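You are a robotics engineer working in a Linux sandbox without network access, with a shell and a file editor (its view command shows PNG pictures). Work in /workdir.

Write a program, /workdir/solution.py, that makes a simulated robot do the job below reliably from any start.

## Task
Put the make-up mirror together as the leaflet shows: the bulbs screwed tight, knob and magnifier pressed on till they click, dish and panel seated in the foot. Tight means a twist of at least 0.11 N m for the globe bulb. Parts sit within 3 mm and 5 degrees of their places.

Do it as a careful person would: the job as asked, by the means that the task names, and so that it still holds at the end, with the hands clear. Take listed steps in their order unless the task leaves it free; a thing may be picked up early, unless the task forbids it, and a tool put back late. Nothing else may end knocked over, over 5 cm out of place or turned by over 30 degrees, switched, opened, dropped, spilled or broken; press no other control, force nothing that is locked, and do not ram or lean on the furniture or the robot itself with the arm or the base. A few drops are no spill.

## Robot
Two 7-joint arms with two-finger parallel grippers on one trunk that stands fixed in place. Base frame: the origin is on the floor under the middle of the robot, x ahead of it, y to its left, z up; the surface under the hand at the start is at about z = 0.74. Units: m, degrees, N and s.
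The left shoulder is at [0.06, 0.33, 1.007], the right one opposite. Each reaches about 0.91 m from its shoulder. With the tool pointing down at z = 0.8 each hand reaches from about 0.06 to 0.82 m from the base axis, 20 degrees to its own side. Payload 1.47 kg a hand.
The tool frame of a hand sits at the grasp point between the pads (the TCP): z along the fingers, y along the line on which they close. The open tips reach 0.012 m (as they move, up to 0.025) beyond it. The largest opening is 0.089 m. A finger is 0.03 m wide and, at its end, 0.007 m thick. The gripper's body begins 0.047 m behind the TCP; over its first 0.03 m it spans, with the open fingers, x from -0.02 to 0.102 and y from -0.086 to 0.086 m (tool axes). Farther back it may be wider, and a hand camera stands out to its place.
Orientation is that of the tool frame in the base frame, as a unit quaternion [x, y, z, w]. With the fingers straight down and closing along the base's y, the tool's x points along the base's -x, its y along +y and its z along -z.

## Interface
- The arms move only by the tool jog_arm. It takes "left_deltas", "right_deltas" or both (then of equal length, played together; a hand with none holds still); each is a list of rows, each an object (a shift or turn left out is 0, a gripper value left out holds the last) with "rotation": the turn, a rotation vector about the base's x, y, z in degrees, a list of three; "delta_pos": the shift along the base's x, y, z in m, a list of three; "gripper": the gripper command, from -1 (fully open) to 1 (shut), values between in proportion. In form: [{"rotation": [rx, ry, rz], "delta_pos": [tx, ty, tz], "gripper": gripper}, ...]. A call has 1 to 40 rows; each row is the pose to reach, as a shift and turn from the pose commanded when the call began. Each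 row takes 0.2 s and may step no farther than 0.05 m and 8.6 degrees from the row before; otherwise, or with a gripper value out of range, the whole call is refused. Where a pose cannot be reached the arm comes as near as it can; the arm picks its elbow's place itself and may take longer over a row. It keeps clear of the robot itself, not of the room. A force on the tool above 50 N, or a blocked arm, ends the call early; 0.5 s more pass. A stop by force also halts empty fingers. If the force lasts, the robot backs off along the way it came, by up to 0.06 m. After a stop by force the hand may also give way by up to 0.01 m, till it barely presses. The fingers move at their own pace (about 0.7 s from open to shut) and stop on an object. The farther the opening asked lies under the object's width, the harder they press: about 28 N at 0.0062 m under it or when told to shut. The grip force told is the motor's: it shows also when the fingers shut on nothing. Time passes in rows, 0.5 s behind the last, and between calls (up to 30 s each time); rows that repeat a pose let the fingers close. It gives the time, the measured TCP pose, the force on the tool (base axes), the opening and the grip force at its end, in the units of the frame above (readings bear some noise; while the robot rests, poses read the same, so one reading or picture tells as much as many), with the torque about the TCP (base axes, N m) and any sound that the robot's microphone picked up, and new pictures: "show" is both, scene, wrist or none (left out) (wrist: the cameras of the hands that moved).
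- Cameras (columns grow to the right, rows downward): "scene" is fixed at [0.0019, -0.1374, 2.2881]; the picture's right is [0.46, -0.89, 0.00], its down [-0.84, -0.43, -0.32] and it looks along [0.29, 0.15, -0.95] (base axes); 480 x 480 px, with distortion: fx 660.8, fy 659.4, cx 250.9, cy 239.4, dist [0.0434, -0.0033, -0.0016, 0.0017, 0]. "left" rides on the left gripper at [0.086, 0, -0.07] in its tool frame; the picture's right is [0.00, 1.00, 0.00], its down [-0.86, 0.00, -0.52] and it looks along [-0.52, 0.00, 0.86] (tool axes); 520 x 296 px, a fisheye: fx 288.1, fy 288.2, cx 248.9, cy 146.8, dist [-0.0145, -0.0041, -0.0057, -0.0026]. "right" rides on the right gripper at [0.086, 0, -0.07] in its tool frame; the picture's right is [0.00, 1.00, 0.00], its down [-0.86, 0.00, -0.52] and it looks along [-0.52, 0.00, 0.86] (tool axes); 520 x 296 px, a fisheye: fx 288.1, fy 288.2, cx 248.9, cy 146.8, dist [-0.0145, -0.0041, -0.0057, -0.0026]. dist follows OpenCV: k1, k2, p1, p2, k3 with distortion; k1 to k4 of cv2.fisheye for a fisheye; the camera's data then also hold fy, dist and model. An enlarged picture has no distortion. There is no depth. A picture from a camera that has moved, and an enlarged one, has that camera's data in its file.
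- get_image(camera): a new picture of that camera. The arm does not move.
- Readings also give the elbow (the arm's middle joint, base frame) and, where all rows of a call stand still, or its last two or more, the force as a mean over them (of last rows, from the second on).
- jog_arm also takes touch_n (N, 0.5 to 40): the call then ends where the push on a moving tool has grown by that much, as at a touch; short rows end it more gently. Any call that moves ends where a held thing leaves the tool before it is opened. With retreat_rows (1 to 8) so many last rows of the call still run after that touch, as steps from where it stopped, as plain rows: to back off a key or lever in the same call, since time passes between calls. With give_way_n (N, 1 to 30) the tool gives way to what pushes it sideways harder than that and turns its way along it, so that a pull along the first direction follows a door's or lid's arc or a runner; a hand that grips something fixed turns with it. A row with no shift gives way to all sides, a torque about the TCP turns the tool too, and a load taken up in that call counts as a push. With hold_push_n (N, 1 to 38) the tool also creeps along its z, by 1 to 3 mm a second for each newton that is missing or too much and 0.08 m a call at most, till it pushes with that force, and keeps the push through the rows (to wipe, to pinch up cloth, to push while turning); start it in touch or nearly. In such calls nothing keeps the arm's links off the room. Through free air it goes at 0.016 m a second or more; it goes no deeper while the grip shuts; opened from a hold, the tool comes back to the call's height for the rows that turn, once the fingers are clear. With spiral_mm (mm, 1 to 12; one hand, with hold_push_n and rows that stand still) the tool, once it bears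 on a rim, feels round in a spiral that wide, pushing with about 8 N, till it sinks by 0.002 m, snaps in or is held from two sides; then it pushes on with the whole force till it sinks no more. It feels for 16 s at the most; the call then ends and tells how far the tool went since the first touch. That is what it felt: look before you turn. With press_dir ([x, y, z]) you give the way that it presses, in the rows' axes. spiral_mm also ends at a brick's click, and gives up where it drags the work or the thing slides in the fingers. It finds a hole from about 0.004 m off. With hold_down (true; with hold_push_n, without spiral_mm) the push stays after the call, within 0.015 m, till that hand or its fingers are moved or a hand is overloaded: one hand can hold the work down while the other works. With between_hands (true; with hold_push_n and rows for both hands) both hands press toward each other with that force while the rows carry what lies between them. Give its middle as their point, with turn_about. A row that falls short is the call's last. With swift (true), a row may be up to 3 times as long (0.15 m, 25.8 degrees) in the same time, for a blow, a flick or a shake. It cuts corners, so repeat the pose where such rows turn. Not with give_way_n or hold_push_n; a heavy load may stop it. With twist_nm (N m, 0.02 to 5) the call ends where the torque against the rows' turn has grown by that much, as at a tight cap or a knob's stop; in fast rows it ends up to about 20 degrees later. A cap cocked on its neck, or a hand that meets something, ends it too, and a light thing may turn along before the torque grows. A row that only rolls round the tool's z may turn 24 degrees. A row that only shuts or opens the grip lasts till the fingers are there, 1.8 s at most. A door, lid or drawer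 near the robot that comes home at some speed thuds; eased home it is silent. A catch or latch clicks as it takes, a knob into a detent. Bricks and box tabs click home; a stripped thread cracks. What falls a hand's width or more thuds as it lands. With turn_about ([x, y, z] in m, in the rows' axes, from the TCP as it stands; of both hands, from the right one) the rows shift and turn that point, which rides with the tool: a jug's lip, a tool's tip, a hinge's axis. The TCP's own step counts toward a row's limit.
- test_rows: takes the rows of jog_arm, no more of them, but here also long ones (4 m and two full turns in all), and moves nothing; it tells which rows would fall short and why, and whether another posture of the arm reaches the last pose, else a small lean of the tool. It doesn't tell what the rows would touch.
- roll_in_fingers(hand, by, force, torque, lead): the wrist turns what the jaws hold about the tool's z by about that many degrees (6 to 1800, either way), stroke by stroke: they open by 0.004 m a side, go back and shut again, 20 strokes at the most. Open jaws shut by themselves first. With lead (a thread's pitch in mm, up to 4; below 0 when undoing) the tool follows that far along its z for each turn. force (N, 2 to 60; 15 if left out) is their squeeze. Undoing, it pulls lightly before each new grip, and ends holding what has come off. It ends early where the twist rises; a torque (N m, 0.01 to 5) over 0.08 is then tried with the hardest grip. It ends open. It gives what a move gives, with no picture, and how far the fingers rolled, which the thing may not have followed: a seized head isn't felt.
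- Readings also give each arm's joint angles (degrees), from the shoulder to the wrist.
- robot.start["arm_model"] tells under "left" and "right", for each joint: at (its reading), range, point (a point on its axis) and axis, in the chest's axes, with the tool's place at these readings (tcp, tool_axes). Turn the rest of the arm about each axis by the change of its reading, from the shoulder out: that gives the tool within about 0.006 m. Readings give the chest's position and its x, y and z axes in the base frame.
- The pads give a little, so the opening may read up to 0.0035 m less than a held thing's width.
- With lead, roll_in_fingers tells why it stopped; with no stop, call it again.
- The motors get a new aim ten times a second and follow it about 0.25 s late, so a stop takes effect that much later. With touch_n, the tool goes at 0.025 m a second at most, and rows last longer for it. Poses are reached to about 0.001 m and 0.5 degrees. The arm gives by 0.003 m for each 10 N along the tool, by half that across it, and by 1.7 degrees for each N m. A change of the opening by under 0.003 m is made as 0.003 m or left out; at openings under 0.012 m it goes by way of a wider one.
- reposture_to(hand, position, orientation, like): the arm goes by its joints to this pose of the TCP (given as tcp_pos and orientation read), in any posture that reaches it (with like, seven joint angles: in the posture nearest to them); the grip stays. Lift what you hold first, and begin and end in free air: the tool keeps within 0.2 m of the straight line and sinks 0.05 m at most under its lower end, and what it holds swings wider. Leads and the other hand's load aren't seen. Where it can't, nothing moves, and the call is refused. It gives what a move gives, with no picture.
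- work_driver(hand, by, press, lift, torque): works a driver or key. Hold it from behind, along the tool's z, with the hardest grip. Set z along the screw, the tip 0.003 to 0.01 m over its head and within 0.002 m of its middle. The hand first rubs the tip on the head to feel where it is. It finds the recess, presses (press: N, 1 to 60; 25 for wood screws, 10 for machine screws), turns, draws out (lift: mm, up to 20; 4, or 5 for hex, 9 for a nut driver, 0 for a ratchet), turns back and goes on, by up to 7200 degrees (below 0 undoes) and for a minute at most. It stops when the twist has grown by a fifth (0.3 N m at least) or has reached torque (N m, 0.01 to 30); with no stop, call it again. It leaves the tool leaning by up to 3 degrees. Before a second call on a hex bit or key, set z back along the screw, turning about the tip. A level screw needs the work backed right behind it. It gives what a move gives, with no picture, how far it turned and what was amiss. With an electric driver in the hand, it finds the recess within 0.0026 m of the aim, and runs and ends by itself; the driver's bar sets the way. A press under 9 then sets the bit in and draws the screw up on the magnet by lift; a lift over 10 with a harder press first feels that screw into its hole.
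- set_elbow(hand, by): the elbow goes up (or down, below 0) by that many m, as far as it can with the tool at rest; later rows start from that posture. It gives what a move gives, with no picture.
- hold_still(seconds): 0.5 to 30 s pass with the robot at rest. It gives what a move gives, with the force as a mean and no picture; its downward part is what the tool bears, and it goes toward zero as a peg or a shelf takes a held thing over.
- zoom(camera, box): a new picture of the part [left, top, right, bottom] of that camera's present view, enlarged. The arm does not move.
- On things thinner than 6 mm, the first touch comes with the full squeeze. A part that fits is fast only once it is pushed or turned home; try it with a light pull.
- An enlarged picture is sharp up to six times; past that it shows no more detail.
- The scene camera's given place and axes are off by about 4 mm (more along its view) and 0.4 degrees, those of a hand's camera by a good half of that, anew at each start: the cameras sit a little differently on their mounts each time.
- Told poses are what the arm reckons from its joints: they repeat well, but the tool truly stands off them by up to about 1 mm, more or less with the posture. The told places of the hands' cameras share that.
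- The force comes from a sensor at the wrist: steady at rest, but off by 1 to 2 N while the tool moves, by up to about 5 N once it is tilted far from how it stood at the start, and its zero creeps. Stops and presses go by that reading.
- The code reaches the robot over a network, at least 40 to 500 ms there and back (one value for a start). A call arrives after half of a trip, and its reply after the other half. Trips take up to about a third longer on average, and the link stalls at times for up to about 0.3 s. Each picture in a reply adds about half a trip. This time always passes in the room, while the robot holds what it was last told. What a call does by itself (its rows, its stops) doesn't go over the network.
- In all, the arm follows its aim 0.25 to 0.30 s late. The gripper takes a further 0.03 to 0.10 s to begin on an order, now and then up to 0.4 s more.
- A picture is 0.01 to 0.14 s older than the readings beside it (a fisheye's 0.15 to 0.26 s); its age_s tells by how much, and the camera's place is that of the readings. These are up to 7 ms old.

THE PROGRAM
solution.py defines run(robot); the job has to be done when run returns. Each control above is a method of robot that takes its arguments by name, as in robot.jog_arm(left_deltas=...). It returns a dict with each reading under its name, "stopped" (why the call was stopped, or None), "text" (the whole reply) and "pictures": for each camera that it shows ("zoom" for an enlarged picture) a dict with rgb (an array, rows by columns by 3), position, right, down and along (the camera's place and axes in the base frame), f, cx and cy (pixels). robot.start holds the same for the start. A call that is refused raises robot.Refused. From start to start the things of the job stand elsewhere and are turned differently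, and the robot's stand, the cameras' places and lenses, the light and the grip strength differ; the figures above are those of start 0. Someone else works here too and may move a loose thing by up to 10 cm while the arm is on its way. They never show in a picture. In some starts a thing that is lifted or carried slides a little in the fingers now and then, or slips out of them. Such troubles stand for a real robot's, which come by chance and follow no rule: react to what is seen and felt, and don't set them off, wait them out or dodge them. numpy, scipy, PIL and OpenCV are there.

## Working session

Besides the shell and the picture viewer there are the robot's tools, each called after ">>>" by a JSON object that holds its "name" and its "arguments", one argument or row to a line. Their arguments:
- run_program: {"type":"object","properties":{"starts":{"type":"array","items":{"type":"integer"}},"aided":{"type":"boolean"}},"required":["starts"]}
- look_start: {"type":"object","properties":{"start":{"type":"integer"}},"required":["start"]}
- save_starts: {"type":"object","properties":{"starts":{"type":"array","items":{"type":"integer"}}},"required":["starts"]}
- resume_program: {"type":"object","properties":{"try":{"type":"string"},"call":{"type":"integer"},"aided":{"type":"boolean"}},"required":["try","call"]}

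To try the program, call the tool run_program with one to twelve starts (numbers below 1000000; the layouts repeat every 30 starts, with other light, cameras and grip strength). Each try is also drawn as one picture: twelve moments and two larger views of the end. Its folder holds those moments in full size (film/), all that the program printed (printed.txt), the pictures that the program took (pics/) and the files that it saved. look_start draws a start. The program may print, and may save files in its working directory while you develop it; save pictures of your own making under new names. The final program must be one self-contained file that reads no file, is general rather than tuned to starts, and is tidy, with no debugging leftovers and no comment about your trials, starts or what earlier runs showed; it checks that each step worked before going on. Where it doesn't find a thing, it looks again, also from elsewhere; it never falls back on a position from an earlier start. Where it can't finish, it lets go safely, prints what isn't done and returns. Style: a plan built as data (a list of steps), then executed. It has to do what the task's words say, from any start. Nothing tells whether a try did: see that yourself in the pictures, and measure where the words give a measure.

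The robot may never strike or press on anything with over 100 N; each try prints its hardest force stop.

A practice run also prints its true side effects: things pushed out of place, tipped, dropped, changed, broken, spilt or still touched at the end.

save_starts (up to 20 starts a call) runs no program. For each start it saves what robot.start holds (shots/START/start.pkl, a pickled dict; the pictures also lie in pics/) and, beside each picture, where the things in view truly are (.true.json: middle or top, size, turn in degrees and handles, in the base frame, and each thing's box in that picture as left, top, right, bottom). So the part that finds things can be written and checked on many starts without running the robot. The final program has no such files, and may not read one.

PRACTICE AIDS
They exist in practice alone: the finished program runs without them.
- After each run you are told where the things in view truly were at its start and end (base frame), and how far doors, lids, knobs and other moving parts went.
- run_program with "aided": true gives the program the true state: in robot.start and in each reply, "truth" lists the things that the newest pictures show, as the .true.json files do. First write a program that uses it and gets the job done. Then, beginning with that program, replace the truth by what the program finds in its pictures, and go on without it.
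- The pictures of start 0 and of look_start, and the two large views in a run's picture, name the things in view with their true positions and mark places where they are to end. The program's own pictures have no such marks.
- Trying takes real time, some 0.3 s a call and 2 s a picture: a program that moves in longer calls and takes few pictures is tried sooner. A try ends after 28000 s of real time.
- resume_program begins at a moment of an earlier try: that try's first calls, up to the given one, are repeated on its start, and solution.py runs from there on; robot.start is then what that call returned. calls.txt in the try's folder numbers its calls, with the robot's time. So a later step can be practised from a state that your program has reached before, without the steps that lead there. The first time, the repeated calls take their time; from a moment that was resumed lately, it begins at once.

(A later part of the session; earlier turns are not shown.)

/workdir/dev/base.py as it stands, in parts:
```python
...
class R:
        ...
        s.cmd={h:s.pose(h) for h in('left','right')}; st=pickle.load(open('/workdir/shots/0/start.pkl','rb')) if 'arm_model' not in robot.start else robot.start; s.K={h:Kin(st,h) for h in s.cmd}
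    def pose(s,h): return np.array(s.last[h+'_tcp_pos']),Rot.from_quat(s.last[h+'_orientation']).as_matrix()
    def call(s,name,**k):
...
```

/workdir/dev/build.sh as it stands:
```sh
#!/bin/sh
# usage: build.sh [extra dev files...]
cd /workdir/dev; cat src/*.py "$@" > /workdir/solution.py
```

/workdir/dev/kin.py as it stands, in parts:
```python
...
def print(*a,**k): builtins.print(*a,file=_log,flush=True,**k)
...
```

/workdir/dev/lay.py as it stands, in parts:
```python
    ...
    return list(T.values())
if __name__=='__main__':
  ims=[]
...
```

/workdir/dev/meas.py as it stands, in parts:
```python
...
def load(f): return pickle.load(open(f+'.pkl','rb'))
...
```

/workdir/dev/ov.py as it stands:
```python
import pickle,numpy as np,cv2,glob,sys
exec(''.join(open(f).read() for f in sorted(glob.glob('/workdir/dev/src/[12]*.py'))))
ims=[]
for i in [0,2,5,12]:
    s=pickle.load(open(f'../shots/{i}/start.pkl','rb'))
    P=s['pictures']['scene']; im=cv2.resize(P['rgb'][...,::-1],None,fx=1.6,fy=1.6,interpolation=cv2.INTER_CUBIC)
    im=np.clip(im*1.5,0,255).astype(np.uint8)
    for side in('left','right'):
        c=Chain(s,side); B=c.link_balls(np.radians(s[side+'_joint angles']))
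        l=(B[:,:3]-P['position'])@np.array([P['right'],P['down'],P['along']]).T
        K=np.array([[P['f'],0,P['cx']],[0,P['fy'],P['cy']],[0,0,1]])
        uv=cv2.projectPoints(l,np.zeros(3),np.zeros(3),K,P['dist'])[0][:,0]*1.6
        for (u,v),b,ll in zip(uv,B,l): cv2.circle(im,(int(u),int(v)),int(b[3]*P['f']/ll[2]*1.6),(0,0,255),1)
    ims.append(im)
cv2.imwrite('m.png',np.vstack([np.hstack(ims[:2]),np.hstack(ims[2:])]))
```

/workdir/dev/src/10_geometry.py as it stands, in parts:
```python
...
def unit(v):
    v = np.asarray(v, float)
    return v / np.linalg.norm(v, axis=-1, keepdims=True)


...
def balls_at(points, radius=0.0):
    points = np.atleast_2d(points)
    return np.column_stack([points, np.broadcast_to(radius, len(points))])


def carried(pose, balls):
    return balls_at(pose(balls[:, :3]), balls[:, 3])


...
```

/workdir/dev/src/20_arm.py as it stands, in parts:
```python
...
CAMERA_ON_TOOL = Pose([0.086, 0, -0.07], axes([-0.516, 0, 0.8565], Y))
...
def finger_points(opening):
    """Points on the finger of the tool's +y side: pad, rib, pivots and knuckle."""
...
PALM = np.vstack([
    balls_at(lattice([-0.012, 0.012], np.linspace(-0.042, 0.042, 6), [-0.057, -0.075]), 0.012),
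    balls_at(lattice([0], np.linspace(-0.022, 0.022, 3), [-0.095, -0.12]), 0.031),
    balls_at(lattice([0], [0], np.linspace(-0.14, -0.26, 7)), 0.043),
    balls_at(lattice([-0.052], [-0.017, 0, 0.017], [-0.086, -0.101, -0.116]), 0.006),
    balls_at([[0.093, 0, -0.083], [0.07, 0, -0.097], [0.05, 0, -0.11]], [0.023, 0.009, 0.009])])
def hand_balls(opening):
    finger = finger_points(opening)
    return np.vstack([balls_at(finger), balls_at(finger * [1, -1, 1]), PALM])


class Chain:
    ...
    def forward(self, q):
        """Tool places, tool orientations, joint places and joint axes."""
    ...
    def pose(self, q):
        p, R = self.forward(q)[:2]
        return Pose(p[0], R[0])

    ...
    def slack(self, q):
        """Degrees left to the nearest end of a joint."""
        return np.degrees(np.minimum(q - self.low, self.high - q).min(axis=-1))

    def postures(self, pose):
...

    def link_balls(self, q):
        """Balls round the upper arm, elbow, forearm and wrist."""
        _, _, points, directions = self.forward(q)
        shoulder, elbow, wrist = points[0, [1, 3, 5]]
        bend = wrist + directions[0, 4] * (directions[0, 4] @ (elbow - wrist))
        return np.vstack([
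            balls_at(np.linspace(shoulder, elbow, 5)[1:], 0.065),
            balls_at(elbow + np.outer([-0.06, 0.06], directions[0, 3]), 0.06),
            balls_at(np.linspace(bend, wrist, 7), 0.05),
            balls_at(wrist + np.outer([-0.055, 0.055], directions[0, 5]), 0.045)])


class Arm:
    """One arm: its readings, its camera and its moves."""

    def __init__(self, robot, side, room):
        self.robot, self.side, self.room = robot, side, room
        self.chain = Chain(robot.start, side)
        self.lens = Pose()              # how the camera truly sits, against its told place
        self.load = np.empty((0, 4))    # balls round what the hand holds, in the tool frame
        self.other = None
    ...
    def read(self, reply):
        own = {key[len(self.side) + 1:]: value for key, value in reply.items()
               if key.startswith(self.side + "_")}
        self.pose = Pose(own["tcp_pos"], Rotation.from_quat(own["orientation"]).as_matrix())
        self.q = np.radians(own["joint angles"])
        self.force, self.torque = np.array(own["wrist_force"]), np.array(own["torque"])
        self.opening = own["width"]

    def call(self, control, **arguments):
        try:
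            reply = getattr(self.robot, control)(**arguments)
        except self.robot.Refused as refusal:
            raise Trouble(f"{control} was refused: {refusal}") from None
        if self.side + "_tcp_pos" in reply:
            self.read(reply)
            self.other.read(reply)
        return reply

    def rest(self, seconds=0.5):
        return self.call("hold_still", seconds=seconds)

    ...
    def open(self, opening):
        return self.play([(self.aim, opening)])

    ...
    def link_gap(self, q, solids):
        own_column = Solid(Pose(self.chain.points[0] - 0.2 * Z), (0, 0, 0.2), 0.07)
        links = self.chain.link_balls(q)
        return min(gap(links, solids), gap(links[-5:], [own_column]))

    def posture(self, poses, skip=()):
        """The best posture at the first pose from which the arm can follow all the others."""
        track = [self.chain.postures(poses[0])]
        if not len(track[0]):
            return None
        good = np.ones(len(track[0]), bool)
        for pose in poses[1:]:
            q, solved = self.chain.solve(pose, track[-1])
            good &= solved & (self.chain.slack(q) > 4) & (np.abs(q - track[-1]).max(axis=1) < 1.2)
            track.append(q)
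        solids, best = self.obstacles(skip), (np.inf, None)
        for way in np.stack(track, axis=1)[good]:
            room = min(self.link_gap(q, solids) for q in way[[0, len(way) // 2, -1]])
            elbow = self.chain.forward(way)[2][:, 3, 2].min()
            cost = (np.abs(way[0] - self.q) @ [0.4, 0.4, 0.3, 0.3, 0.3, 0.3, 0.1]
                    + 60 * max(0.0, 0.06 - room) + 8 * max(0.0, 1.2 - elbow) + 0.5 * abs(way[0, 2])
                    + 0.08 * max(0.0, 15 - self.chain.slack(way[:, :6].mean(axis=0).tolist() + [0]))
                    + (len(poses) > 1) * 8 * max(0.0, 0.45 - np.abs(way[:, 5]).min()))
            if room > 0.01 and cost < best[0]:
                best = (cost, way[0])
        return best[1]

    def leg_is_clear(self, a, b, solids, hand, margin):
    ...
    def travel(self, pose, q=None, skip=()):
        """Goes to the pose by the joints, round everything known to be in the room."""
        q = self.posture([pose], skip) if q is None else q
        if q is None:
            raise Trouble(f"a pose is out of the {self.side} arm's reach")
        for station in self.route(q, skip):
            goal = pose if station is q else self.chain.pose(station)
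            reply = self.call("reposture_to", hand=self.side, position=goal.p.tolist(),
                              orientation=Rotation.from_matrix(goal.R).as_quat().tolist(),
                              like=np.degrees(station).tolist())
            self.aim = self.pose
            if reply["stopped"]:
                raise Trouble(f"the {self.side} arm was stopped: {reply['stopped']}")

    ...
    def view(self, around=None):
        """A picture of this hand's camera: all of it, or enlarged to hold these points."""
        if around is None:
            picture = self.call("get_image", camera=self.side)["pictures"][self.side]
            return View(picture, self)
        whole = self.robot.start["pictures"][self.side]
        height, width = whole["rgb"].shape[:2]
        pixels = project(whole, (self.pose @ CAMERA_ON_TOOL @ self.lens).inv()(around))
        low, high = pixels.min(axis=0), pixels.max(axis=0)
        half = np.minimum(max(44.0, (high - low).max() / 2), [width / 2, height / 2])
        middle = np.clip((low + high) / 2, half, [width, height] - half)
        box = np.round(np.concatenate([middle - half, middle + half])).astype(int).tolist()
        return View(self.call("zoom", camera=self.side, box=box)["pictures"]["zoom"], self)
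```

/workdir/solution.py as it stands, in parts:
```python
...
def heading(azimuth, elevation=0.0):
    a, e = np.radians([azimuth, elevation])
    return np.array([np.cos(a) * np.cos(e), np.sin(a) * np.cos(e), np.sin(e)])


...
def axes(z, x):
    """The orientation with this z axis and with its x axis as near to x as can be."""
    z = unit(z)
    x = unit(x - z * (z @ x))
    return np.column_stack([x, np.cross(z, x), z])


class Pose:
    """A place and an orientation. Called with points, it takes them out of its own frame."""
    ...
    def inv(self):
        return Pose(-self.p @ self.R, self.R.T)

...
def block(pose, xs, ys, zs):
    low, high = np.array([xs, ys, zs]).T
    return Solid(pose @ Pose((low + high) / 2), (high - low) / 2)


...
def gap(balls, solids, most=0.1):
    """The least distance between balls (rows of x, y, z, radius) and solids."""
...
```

View /workdir/dev/m.png

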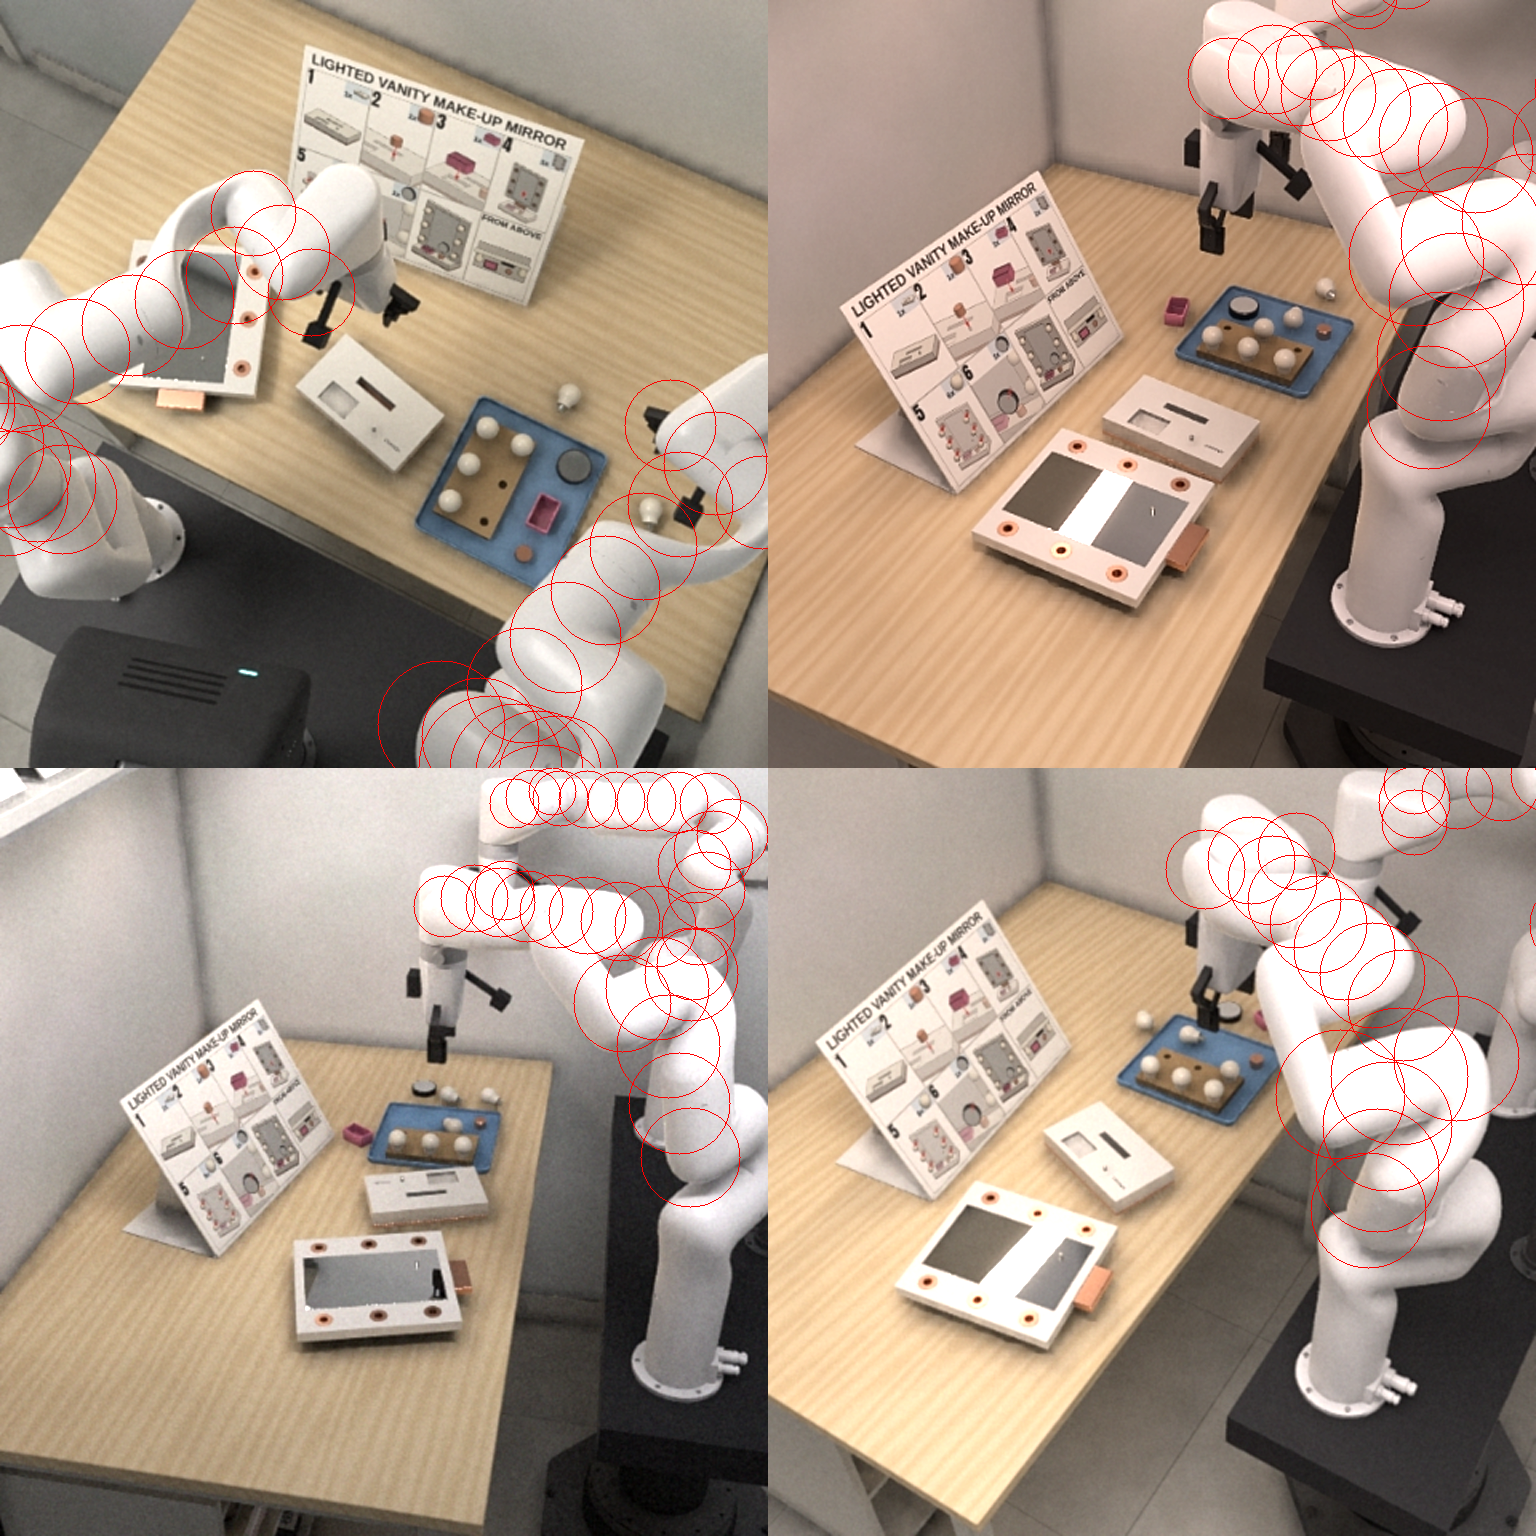

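```bash
cd /workdir/dev; python3 - <<'E'
s=open('src/20_arm.py').read()
a=s.index('    def link_balls'); b=s.index('class Arm')
s=s[:a]+'''    def link_balls(self, q):
        """Balls round the upper arm, elbow, forearm and wrist; the joints bulge outward."""
        _, _, points, directions = self.forward(q)
        shoulder, elbow, wrist = points[0, [1, 3, 5]]
        at_shoulder, at_elbow, at_wrist = np.sign(shoulder[1]) * directions[0, [1, 3, 5]]
        along = unit(directions[0, 4] * (directions[0, 4] @ (wrist - elbow)))
        root, neck = wrist - 0.23 * along, wrist - 0.125 * along
        return np.vstack([
            balls_at(np.linspace(shoulder, points[0, 2], 5)[1:], 0.058),
            balls_at(np.linspace(shoulder - 0.09 * at_shoulder, (shoulder + elbow) / 2, 3), 0.06),
            balls_at(np.linspace(elbow, elbow + 0.085 * at_elbow, 3), 0.055),
            balls_at(np.linspace(elbow + 0.085 * at_elbow, root + 0.04 * at_elbow, 3)[1:], 0.052),
            balls_at(np.linspace(root, neck, 3), 0.052),
            balls_at(np.linspace(neck + 0.03 * at_wrist, wrist + 0.07 * at_wrist, 3), 0.042),
            balls_at(np.linspace(wrist, wrist + 0.035 * at_wrist, 2), 0.047)])


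'''+s[b:]
s=s.replace("np.linspace(-0.14, -0.26, 7)), 0.043)","np.linspace(-0.14, -0.26, 7)), 0.045)")
open('src/20_arm.py','w').write(s)
o=open('ov.py').read()
o=o.replace("B=c.link_balls(np.radians(s[side+'_joint angles']))","q=np.radians(s[side+'_joint angles']);B=np.vstack([c.link_balls(q),carried(c.pose(q),PALM[-16:])])")
open('ov.py','w').write(o)
E
python3 ov.py
```

```text
(no output)
```

View /workdir/dev/m.png

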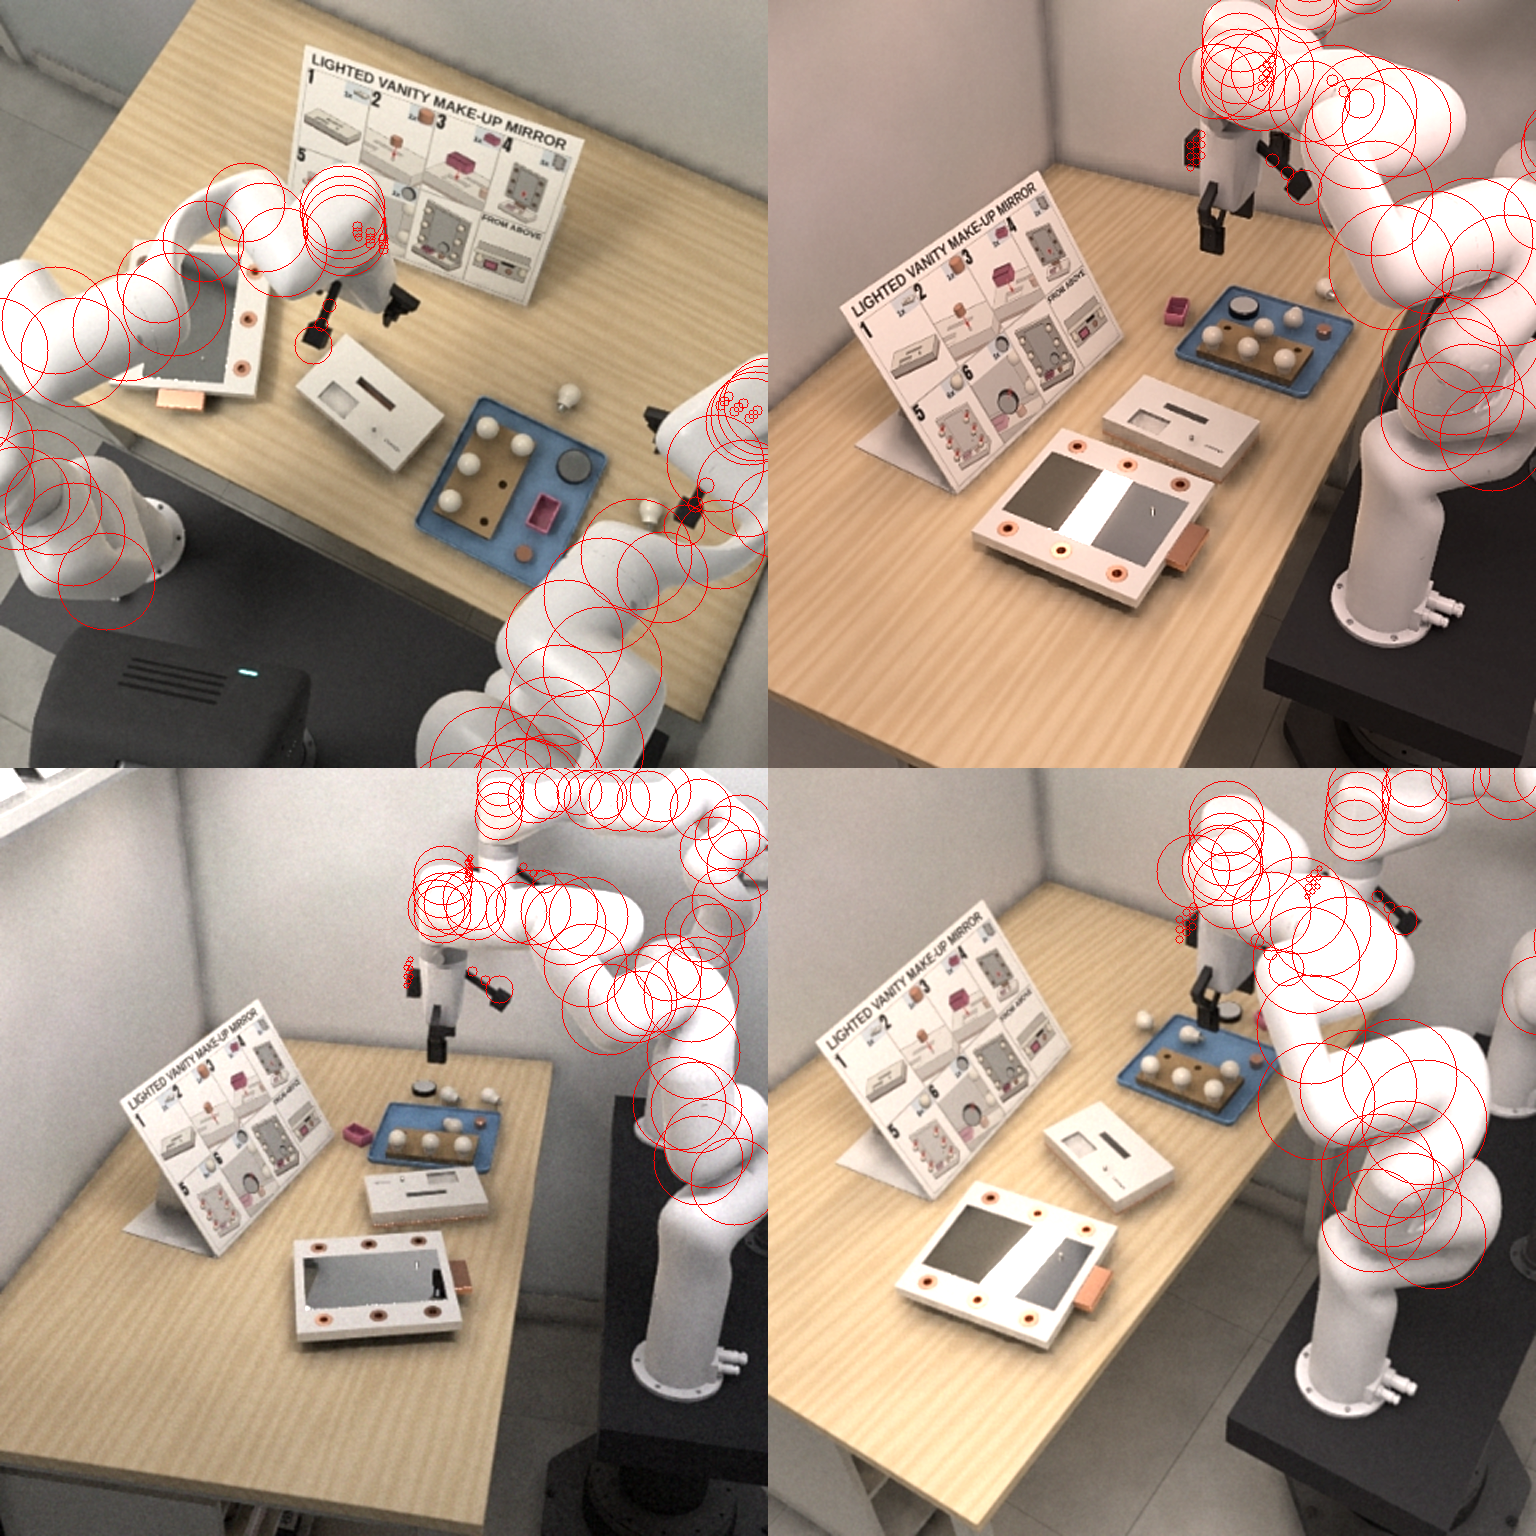

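```bash
cd /workdir/dev; python3 - <<'E'
s=open('src/20_arm.py').read()
s=s.replace("root, neck = wrist - 0.23 * along","root, neck = wrist - 0.26 * along")
s=s.replace("balls_at(np.linspace(root, neck, 3), 0.052)","balls_at(np.linspace(root, neck, 4), 0.052)")
s=s.replace("""                    + 0.08 * max(0.0, 15 - self.chain.slack(way[:, :6].mean(axis=0).tolist() + [0]))
""","""                    + 0.08 * max(0.0, 15 - self.chain.slack(way * [1, 1, 1, 1, 1, 1, 0]).min())
""")
s=s.replace("60 * max(0.0, 0.06 - room)","60 * max(0.0, 0.04 - room)")
s=s.replace("gap(links[-5:], [own_column])","gap(links[-7:], [own_column])")
open('src/20_arm.py','w').write(s)
E
cat > x_collect.py <<'E'

import pickle
class Room0:
    wall=-0.5
    def solids(self, skip=()):
        return [block(Pose(),(.22,1.2),(-1,1),(0,.8)), block(Pose(),(-.5,1.2),(-1.5,self.wall),(0,2)), block(Pose(),(.62,1),(-.25,.45),(0,1.0))]
def camera_at(p, along, up):
    return Pose(p, axes(along, np.cross(along, up))) @ CAMERA_ON_TOOL.inv()
def run(robot):
    room=Room0(); L,R=Arm(robot,'left',room),Arm(robot,'right',room); L.other,R.other=R,L
    B=np.vstack([R.chain.link_balls(R.q),carried(R.pose,hand_balls(R.opening))]); room.wall=min(-.5,(B[:,1]-B[:,3]).min()-.012)
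    print('wall',room.wall)
    out={}
    def keep(n,v): out[n]=dict(picture=v.picture,p=v.tool.p,R=v.tool.R,w=v.opening)
    def fingers(a,tag):
        a.rest()
        f=finger_points(a.opening)[:50]; f=f[f[:,2]>f[:,2].max()-0.025]
        for s in ((1,-1) if a.opening>.05 else (0,)): keep(f'{a.side}_finger{tag}{s}',a.view(a.pose(f*[1,s,1] if s else np.vstack([f,f*[1,-1,1]]))))
    try:
      L.travel(camera_at([.33,.36,1.16],heading(0,8-90),X))
      for a,views in ((R,[(.28,-.2,8),(.52,-.2,0),(.33,.06,12)]),(L,[(.33,.36,8),(.42,.25,35)])):
        for i,(x,y,t) in enumerate(views):
            if i==0 and a is L: R.travel(camera_at([.35,-.25,1.16],-Z,X))
            if i==2: L.travel(camera_at([.3,.45,1.16],-Z,X))
            a.travel(camera_at([x,y,1.16],heading(0,t-90),X)); a.rest()
            keep(f'{a.side}_{i}',a.view())
            print(a.side,i,np.degrees(a.q).round())
            if i==1:
                fingers(a,'a'); a.open(0.033); fingers(a,'b'); a.open(0); fingers(a,'c'); print('force',robot.hold_still(seconds=.5)[a.side+'_finger_force']); a.open(1)
    finally:
      pickle.dump(out,open('data.pkl','wb'))
E
sh build.sh x_collect.py; cat > fake.py <<'E'
"""kinematic stand-in for planning checks"""
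import pickle,numpy as np,time,sys
from scipy.spatial.transform import Rotation
class Fake:
    class Refused(Exception): pass
    def __init__(s,n,ns):
        s.start=pickle.load(open(f'/workdir/shots/{n}/start.pkl','rb')); s.r=dict(s.start); s.ns=ns
    def reposture_to(s,hand,position,orientation,like):
        s.r[hand+'_tcp_pos']=position; s.r[hand+'_orientation']=orientation; s.r[hand+'_joint angles']=like
        print('  rep',hand,np.round(position,3),np.round(like)); return s.r
    def __getattr__(s,n):
        if n=='zoom': return lambda **k: dict(pictures={'zoom':s.start['pictures']['left']})
        return lambda **k: s.r
if __name__=='__main__':
    ns={}; exec(open('/workdir/solution.py').read(),ns)
    import os; os.chdir('/tmp')
    for n in map(int,sys.argv[1:]):
        t=time.time(); ns['run'](Fake(n,ns)); print(n,time.time()-t)
E
python3 fake.py 0 5 12
```

```text
wall -0.5
  rep left [0.307 0.36  1.051] [-14. -88.   0. 169.  10.  61. -16.]
  rep right [ 0.257 -0.2    1.051] [  8. -95.  30. 164.  21.  70.  17.]
right 0 [  8. -95.  30. 164.  21.  70.  17.]
  rep right [ 0.482 -0.2    1.056] [  4. -29.  15. 140.  -4.  38.  22.]
right 1 [  4. -29.  15. 140.  -4.  38.  22.]
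force 0.1
  rep left [0.262 0.45  1.056] [-55. -74.   0. 159.  26.  77. -57.]
  rep right [0.315 0.06  1.05 ] [  3. -33.  60. 131. -14.  47.  71.]
right 2 [  3. -33.  60. 131. -14.  47.  71.]
  rep right [ 0.312 -0.25   1.056] [  4. -75.  15. 161.   9.  63.  10.]
  rep left [0.307 0.36  1.051] [-50. -92.  15. 166.  43.  77. -45.]
left 0 [-50. -92.  15. 166.  43.  77. -45.]
  rep left [0.449 0.25  1.053] [ 27. -32.  15. 164.  76. -32. -47.]
left 1 [ 27. -32.  15. 164.  76. -32. -47.]
force 0.1
0 0.1967012882232666
wall -0.5746321428571428
  rep left [0.307 0.36  1.051] [-14. -88.   0. 169.  10.  61. -16.]
  rep right [ 0.257 -0.2    1.051] [  8. -95.  30. 164.  21.  70.  17.]
right 0 [  8. -95.  30. 164.  21.  70.  17.]
  rep right [ 0.482 -0.2    1.056] [  4. -29.  15. 140.  -4.  38.  22.]
right 1 [  4. -29.  15. 140.  -4.  38.  22.]
force 0.0
  rep left [0.262 0.45  1.056] [-55. -74.   0. 159.  26.  77. -57.]
  rep right [0.315 0.06  1.05 ] [  3. -33.  60. 130. -14.  47.  71.]
right 2 [  3. -33.  60. 130. -14.  47.  71.]
  rep right [ 0.312 -0.25   1.056] [  4. -75.  15. 161.   9.  63.  10.]
  rep left [0.307 0.36  1.051] [-50. -92.  15. 166.  43.  78. -46.]
left 0 [-50. -92.  15. 166.  43.  78. -46.]
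  rep left [0.449 0.25  1.053] [ 27. -32.  15. 164.  76. -32. -47.]
left 1 [ 27. -32.  15. 164.  76. -32. -47.]
force 0.0
5 0.198988676071167
wall -0.5137801172466518
  rep left [0.307 0.36  1.051] [-14. -88.   0. 169.  10.  61. -16.]
  rep right [ 0.277 -0.186  1.098] [  9. -63.  17. 144.  12.  78. -74.]
  rep right [ 0.257 -0.2    1.051] [  8. -95.  30. 164.  21.  70.  17.]
right 0 [  8. -95.  30. 164.  21.  70.  17.]
  rep right [ 0.482 -0.2    1.056] [  4. -29.  15. 140.  -4.  38.  22.]
right 1 [  4. -29.  15. 140.  -4.  38.  22.]
force 0.1
  rep left [0.262 0.45  1.056] [-55. -74.   0. 159.  26.  77. -57.]
  rep right [0.315 0.06  1.05 ] [  3. -33.  60. 131. -14.  47.  71.]
right 2 [  3. -33.  60. 131. -14.  47.  71.]
  rep right [ 0.312 -0.25   1.056] [  4. -75.  15. 161.   9.  63.  10.]
  rep left [0.307 0.36  1.051] [-50. -92.  15. 166.  43.  77. -45.]
left 0 [-50. -92.  15. 166.  43.  77. -45.]
  rep left [0.449 0.25  1.053] [ 27. -32.  15. 164.  76. -32. -47.]
left 1 [ 27. -32.  15. 164.  76. -32. -47.]
force 0.0
12 0.4002680778503418
```

```bash
cd /workdir/dev; python3 - <<'E'
s=open('src/20_arm.py').read()
s=s.replace('''        """The best posture at the first pose from which the arm can follow all the others."""
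        track = [self.chain.postures(poses[0])]
        if not len(track[0]):
            return None
''','''        """The cost and the joints of the best posture from which to follow these poses."""
        track = [self.chain.postures(poses[0])]
        if not len(track[0]):
            return np.inf, None
''')
s=s.replace("        return best[1]\n","        return best\n")
s=s.replace("q = self.posture([pose], skip) if q is None else q","q = self.posture([pose], skip)[1] if q is None else q")
open('src/20_arm.py','w').write(s)
s=open('x_collect.py').read()
s=s.replace("def run(robot):","""def go(a,p,along):
    o=[(*a.posture([P]),P) for P in (camera_at(p,along,X),camera_at(p,along,-X))]
    c,q,P=min(o,key=lambda e:e[0]); a.travel(P,q)
def run(robot):""")
s=s.replace("L.travel(camera_at([.33,.36,1.16],heading(0,8-90),X))","go(L,[.33,.36,1.16],heading(0,8-90))")
s=s.replace("R.travel(camera_at([.35,-.25,1.16],-Z,X))","go(R,[.35,-.25,1.16],-Z)")
s=s.replace("            if i==2: L.travel(camera_at([.3,.45,1.16],-Z,X))\n","            if i==2: go(L,[.3,.45,1.16],heading(0,-70))\n")
s=s.replace("a.travel(camera_at([x,y,1.16],heading(0,t-90),X))","go(a,[x,y,1.16],heading(0,t-90))")
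s=s.replace("(.28,-.2,8),(.52,-.2,0),(.33,.06,12)","(.28,-.2,12),(.46,-.2,12),(.33,.06,15)")
s=s.replace("(.33,.36,8),(.42,.25,35)","(.33,.36,15),(.38,.22,35)").replace("heading(0,8-90)","heading(0,15-90)")
open('x_collect.py','w').write(s)
E
sh build.sh x_collect.py; python3 fake.py 0 5 12 | cut -c1-90
```

```text
wall -0.5
  rep left [0.393 0.36  1.069] [  51.  -22.  -45.  113.  -13.   99. -170.]
  rep right [ 0.338 -0.2    1.066] [ -17.  -21.   30.  117.   14.  101. -170.]
right 0 [ -17.  -21.   30.  117.   14.  101. -170.]
  rep right [ 0.518 -0.2    1.066] [   2.   17.   15.   78.    1.  104. -163.]
right 1 [   2.   17.   15.   78.    1.  104. -163.]
force 0.1
  rep left [0.371 0.45  1.075] [ -0. -20. -15. 117.  -8.  93. 167.]
  rep right [0.393 0.06  1.069] [  32.   18.   15.   77.    7.   97. -133.]
right 2 [  32.   18.   15.   77.    7.   97. -133.]
  rep right [ 0.388 -0.25   1.056] [  10.   -1.    0.  103.    5.  109. -170.]
  rep left [0.393 0.36  1.069] [-40. -17.  30. 113.   5.  97. 168.]
left 0 [-40. -17.  30. 113.   5.  97. 168.]
  rep left [0.471 0.22  1.096] [  -2.  -14.   15.  111.    3.   79. -168.]
left 1 [  -2.  -14.   15.  111.    3.   79. -168.]
force 0.1
0 0.34285497665405273
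wall -0.5746321428571428
  rep left [0.393 0.36  1.069] [  51.  -22.  -45.  113.  -13.   99. -170.]
  rep right [ 0.338 -0.2    1.066] [ -17.  -21.   30.  117.   14.  101. -170.]
right 0 [ -17.  -21.   30.  117.   14.  101. -170.]
  rep right [ 0.518 -0.2    1.066] [   2.   17.   15.   78.    1.  104. -163.]
right 1 [   2.   17.   15.   78.    1.  104. -163.]
force 0.0
  rep left [0.371 0.45  1.075] [ -0. -20. -15. 117.  -8.  93. 166.]
  rep right [0.393 0.06  1.069] [  32.   18.   15.   77.    7.   97. -133.]
right 2 [  32.   18.   15.   77.    7.   97. -133.]
  rep right [ 0.388 -0.25   1.056] [  10.   -1.    0.  103.    5.  109. -170.]
  rep left [0.393 0.36  1.069] [-40. -17.  30. 113.   5.  97. 168.]
left 0 [-40. -17.  30. 113.   5.  97. 168.]
  rep left [0.471 0.22  1.096] [  -2.  -14.   15.  111.    3.   79. -168.]
left 1 [  -2.  -14.   15.  111.    3.   79. -168.]
force 0.0
5 0.3358910083770752
wall -0.5137801172466518
  rep left [0.393 0.36  1.069] [  51.  -22.  -45.  113.  -13.   99. -170.]
  rep right [ 0.338 -0.2    1.066] [  20.  -18.    0.  118.    6.   99. -160.]
right 0 [  20.  -18.    0.  118.    6.   99. -160.]
  rep right [ 0.518 -0.2    1.066] [  13.   17.    0.   78.    4.  104. -166.]
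right 1 [  13.   17.    0.   78.    4.  104. -166.]
force 0.1
  rep left [0.371 0.45  1.075] [ -0. -20. -15. 117.  -8.  93. 167.]
  rep right [0.393 0.06  1.069] [  44.   17.    0.   77.   11.   97. -136.]
right 2 [  44.   17.    0.   77.   11.   97. -136.]
  rep right [ 0.388 -0.25   1.056] [  10.   -1.    0.  103.    5.  109. -170.]
  rep left [0.393 0.36  1.069] [-40. -17.  30. 113.   5.  97. 168.]
left 0 [-40. -17.  30. 113.   5.  97. 168.]
  rep left [0.471 0.22  1.096] [  -2.  -14.   15.  111.    3.   79. -168.]
left 1 [  -2.  -14.   15.  111.    3.   79. -168.]
force 0.0
12 0.34029531478881836
```

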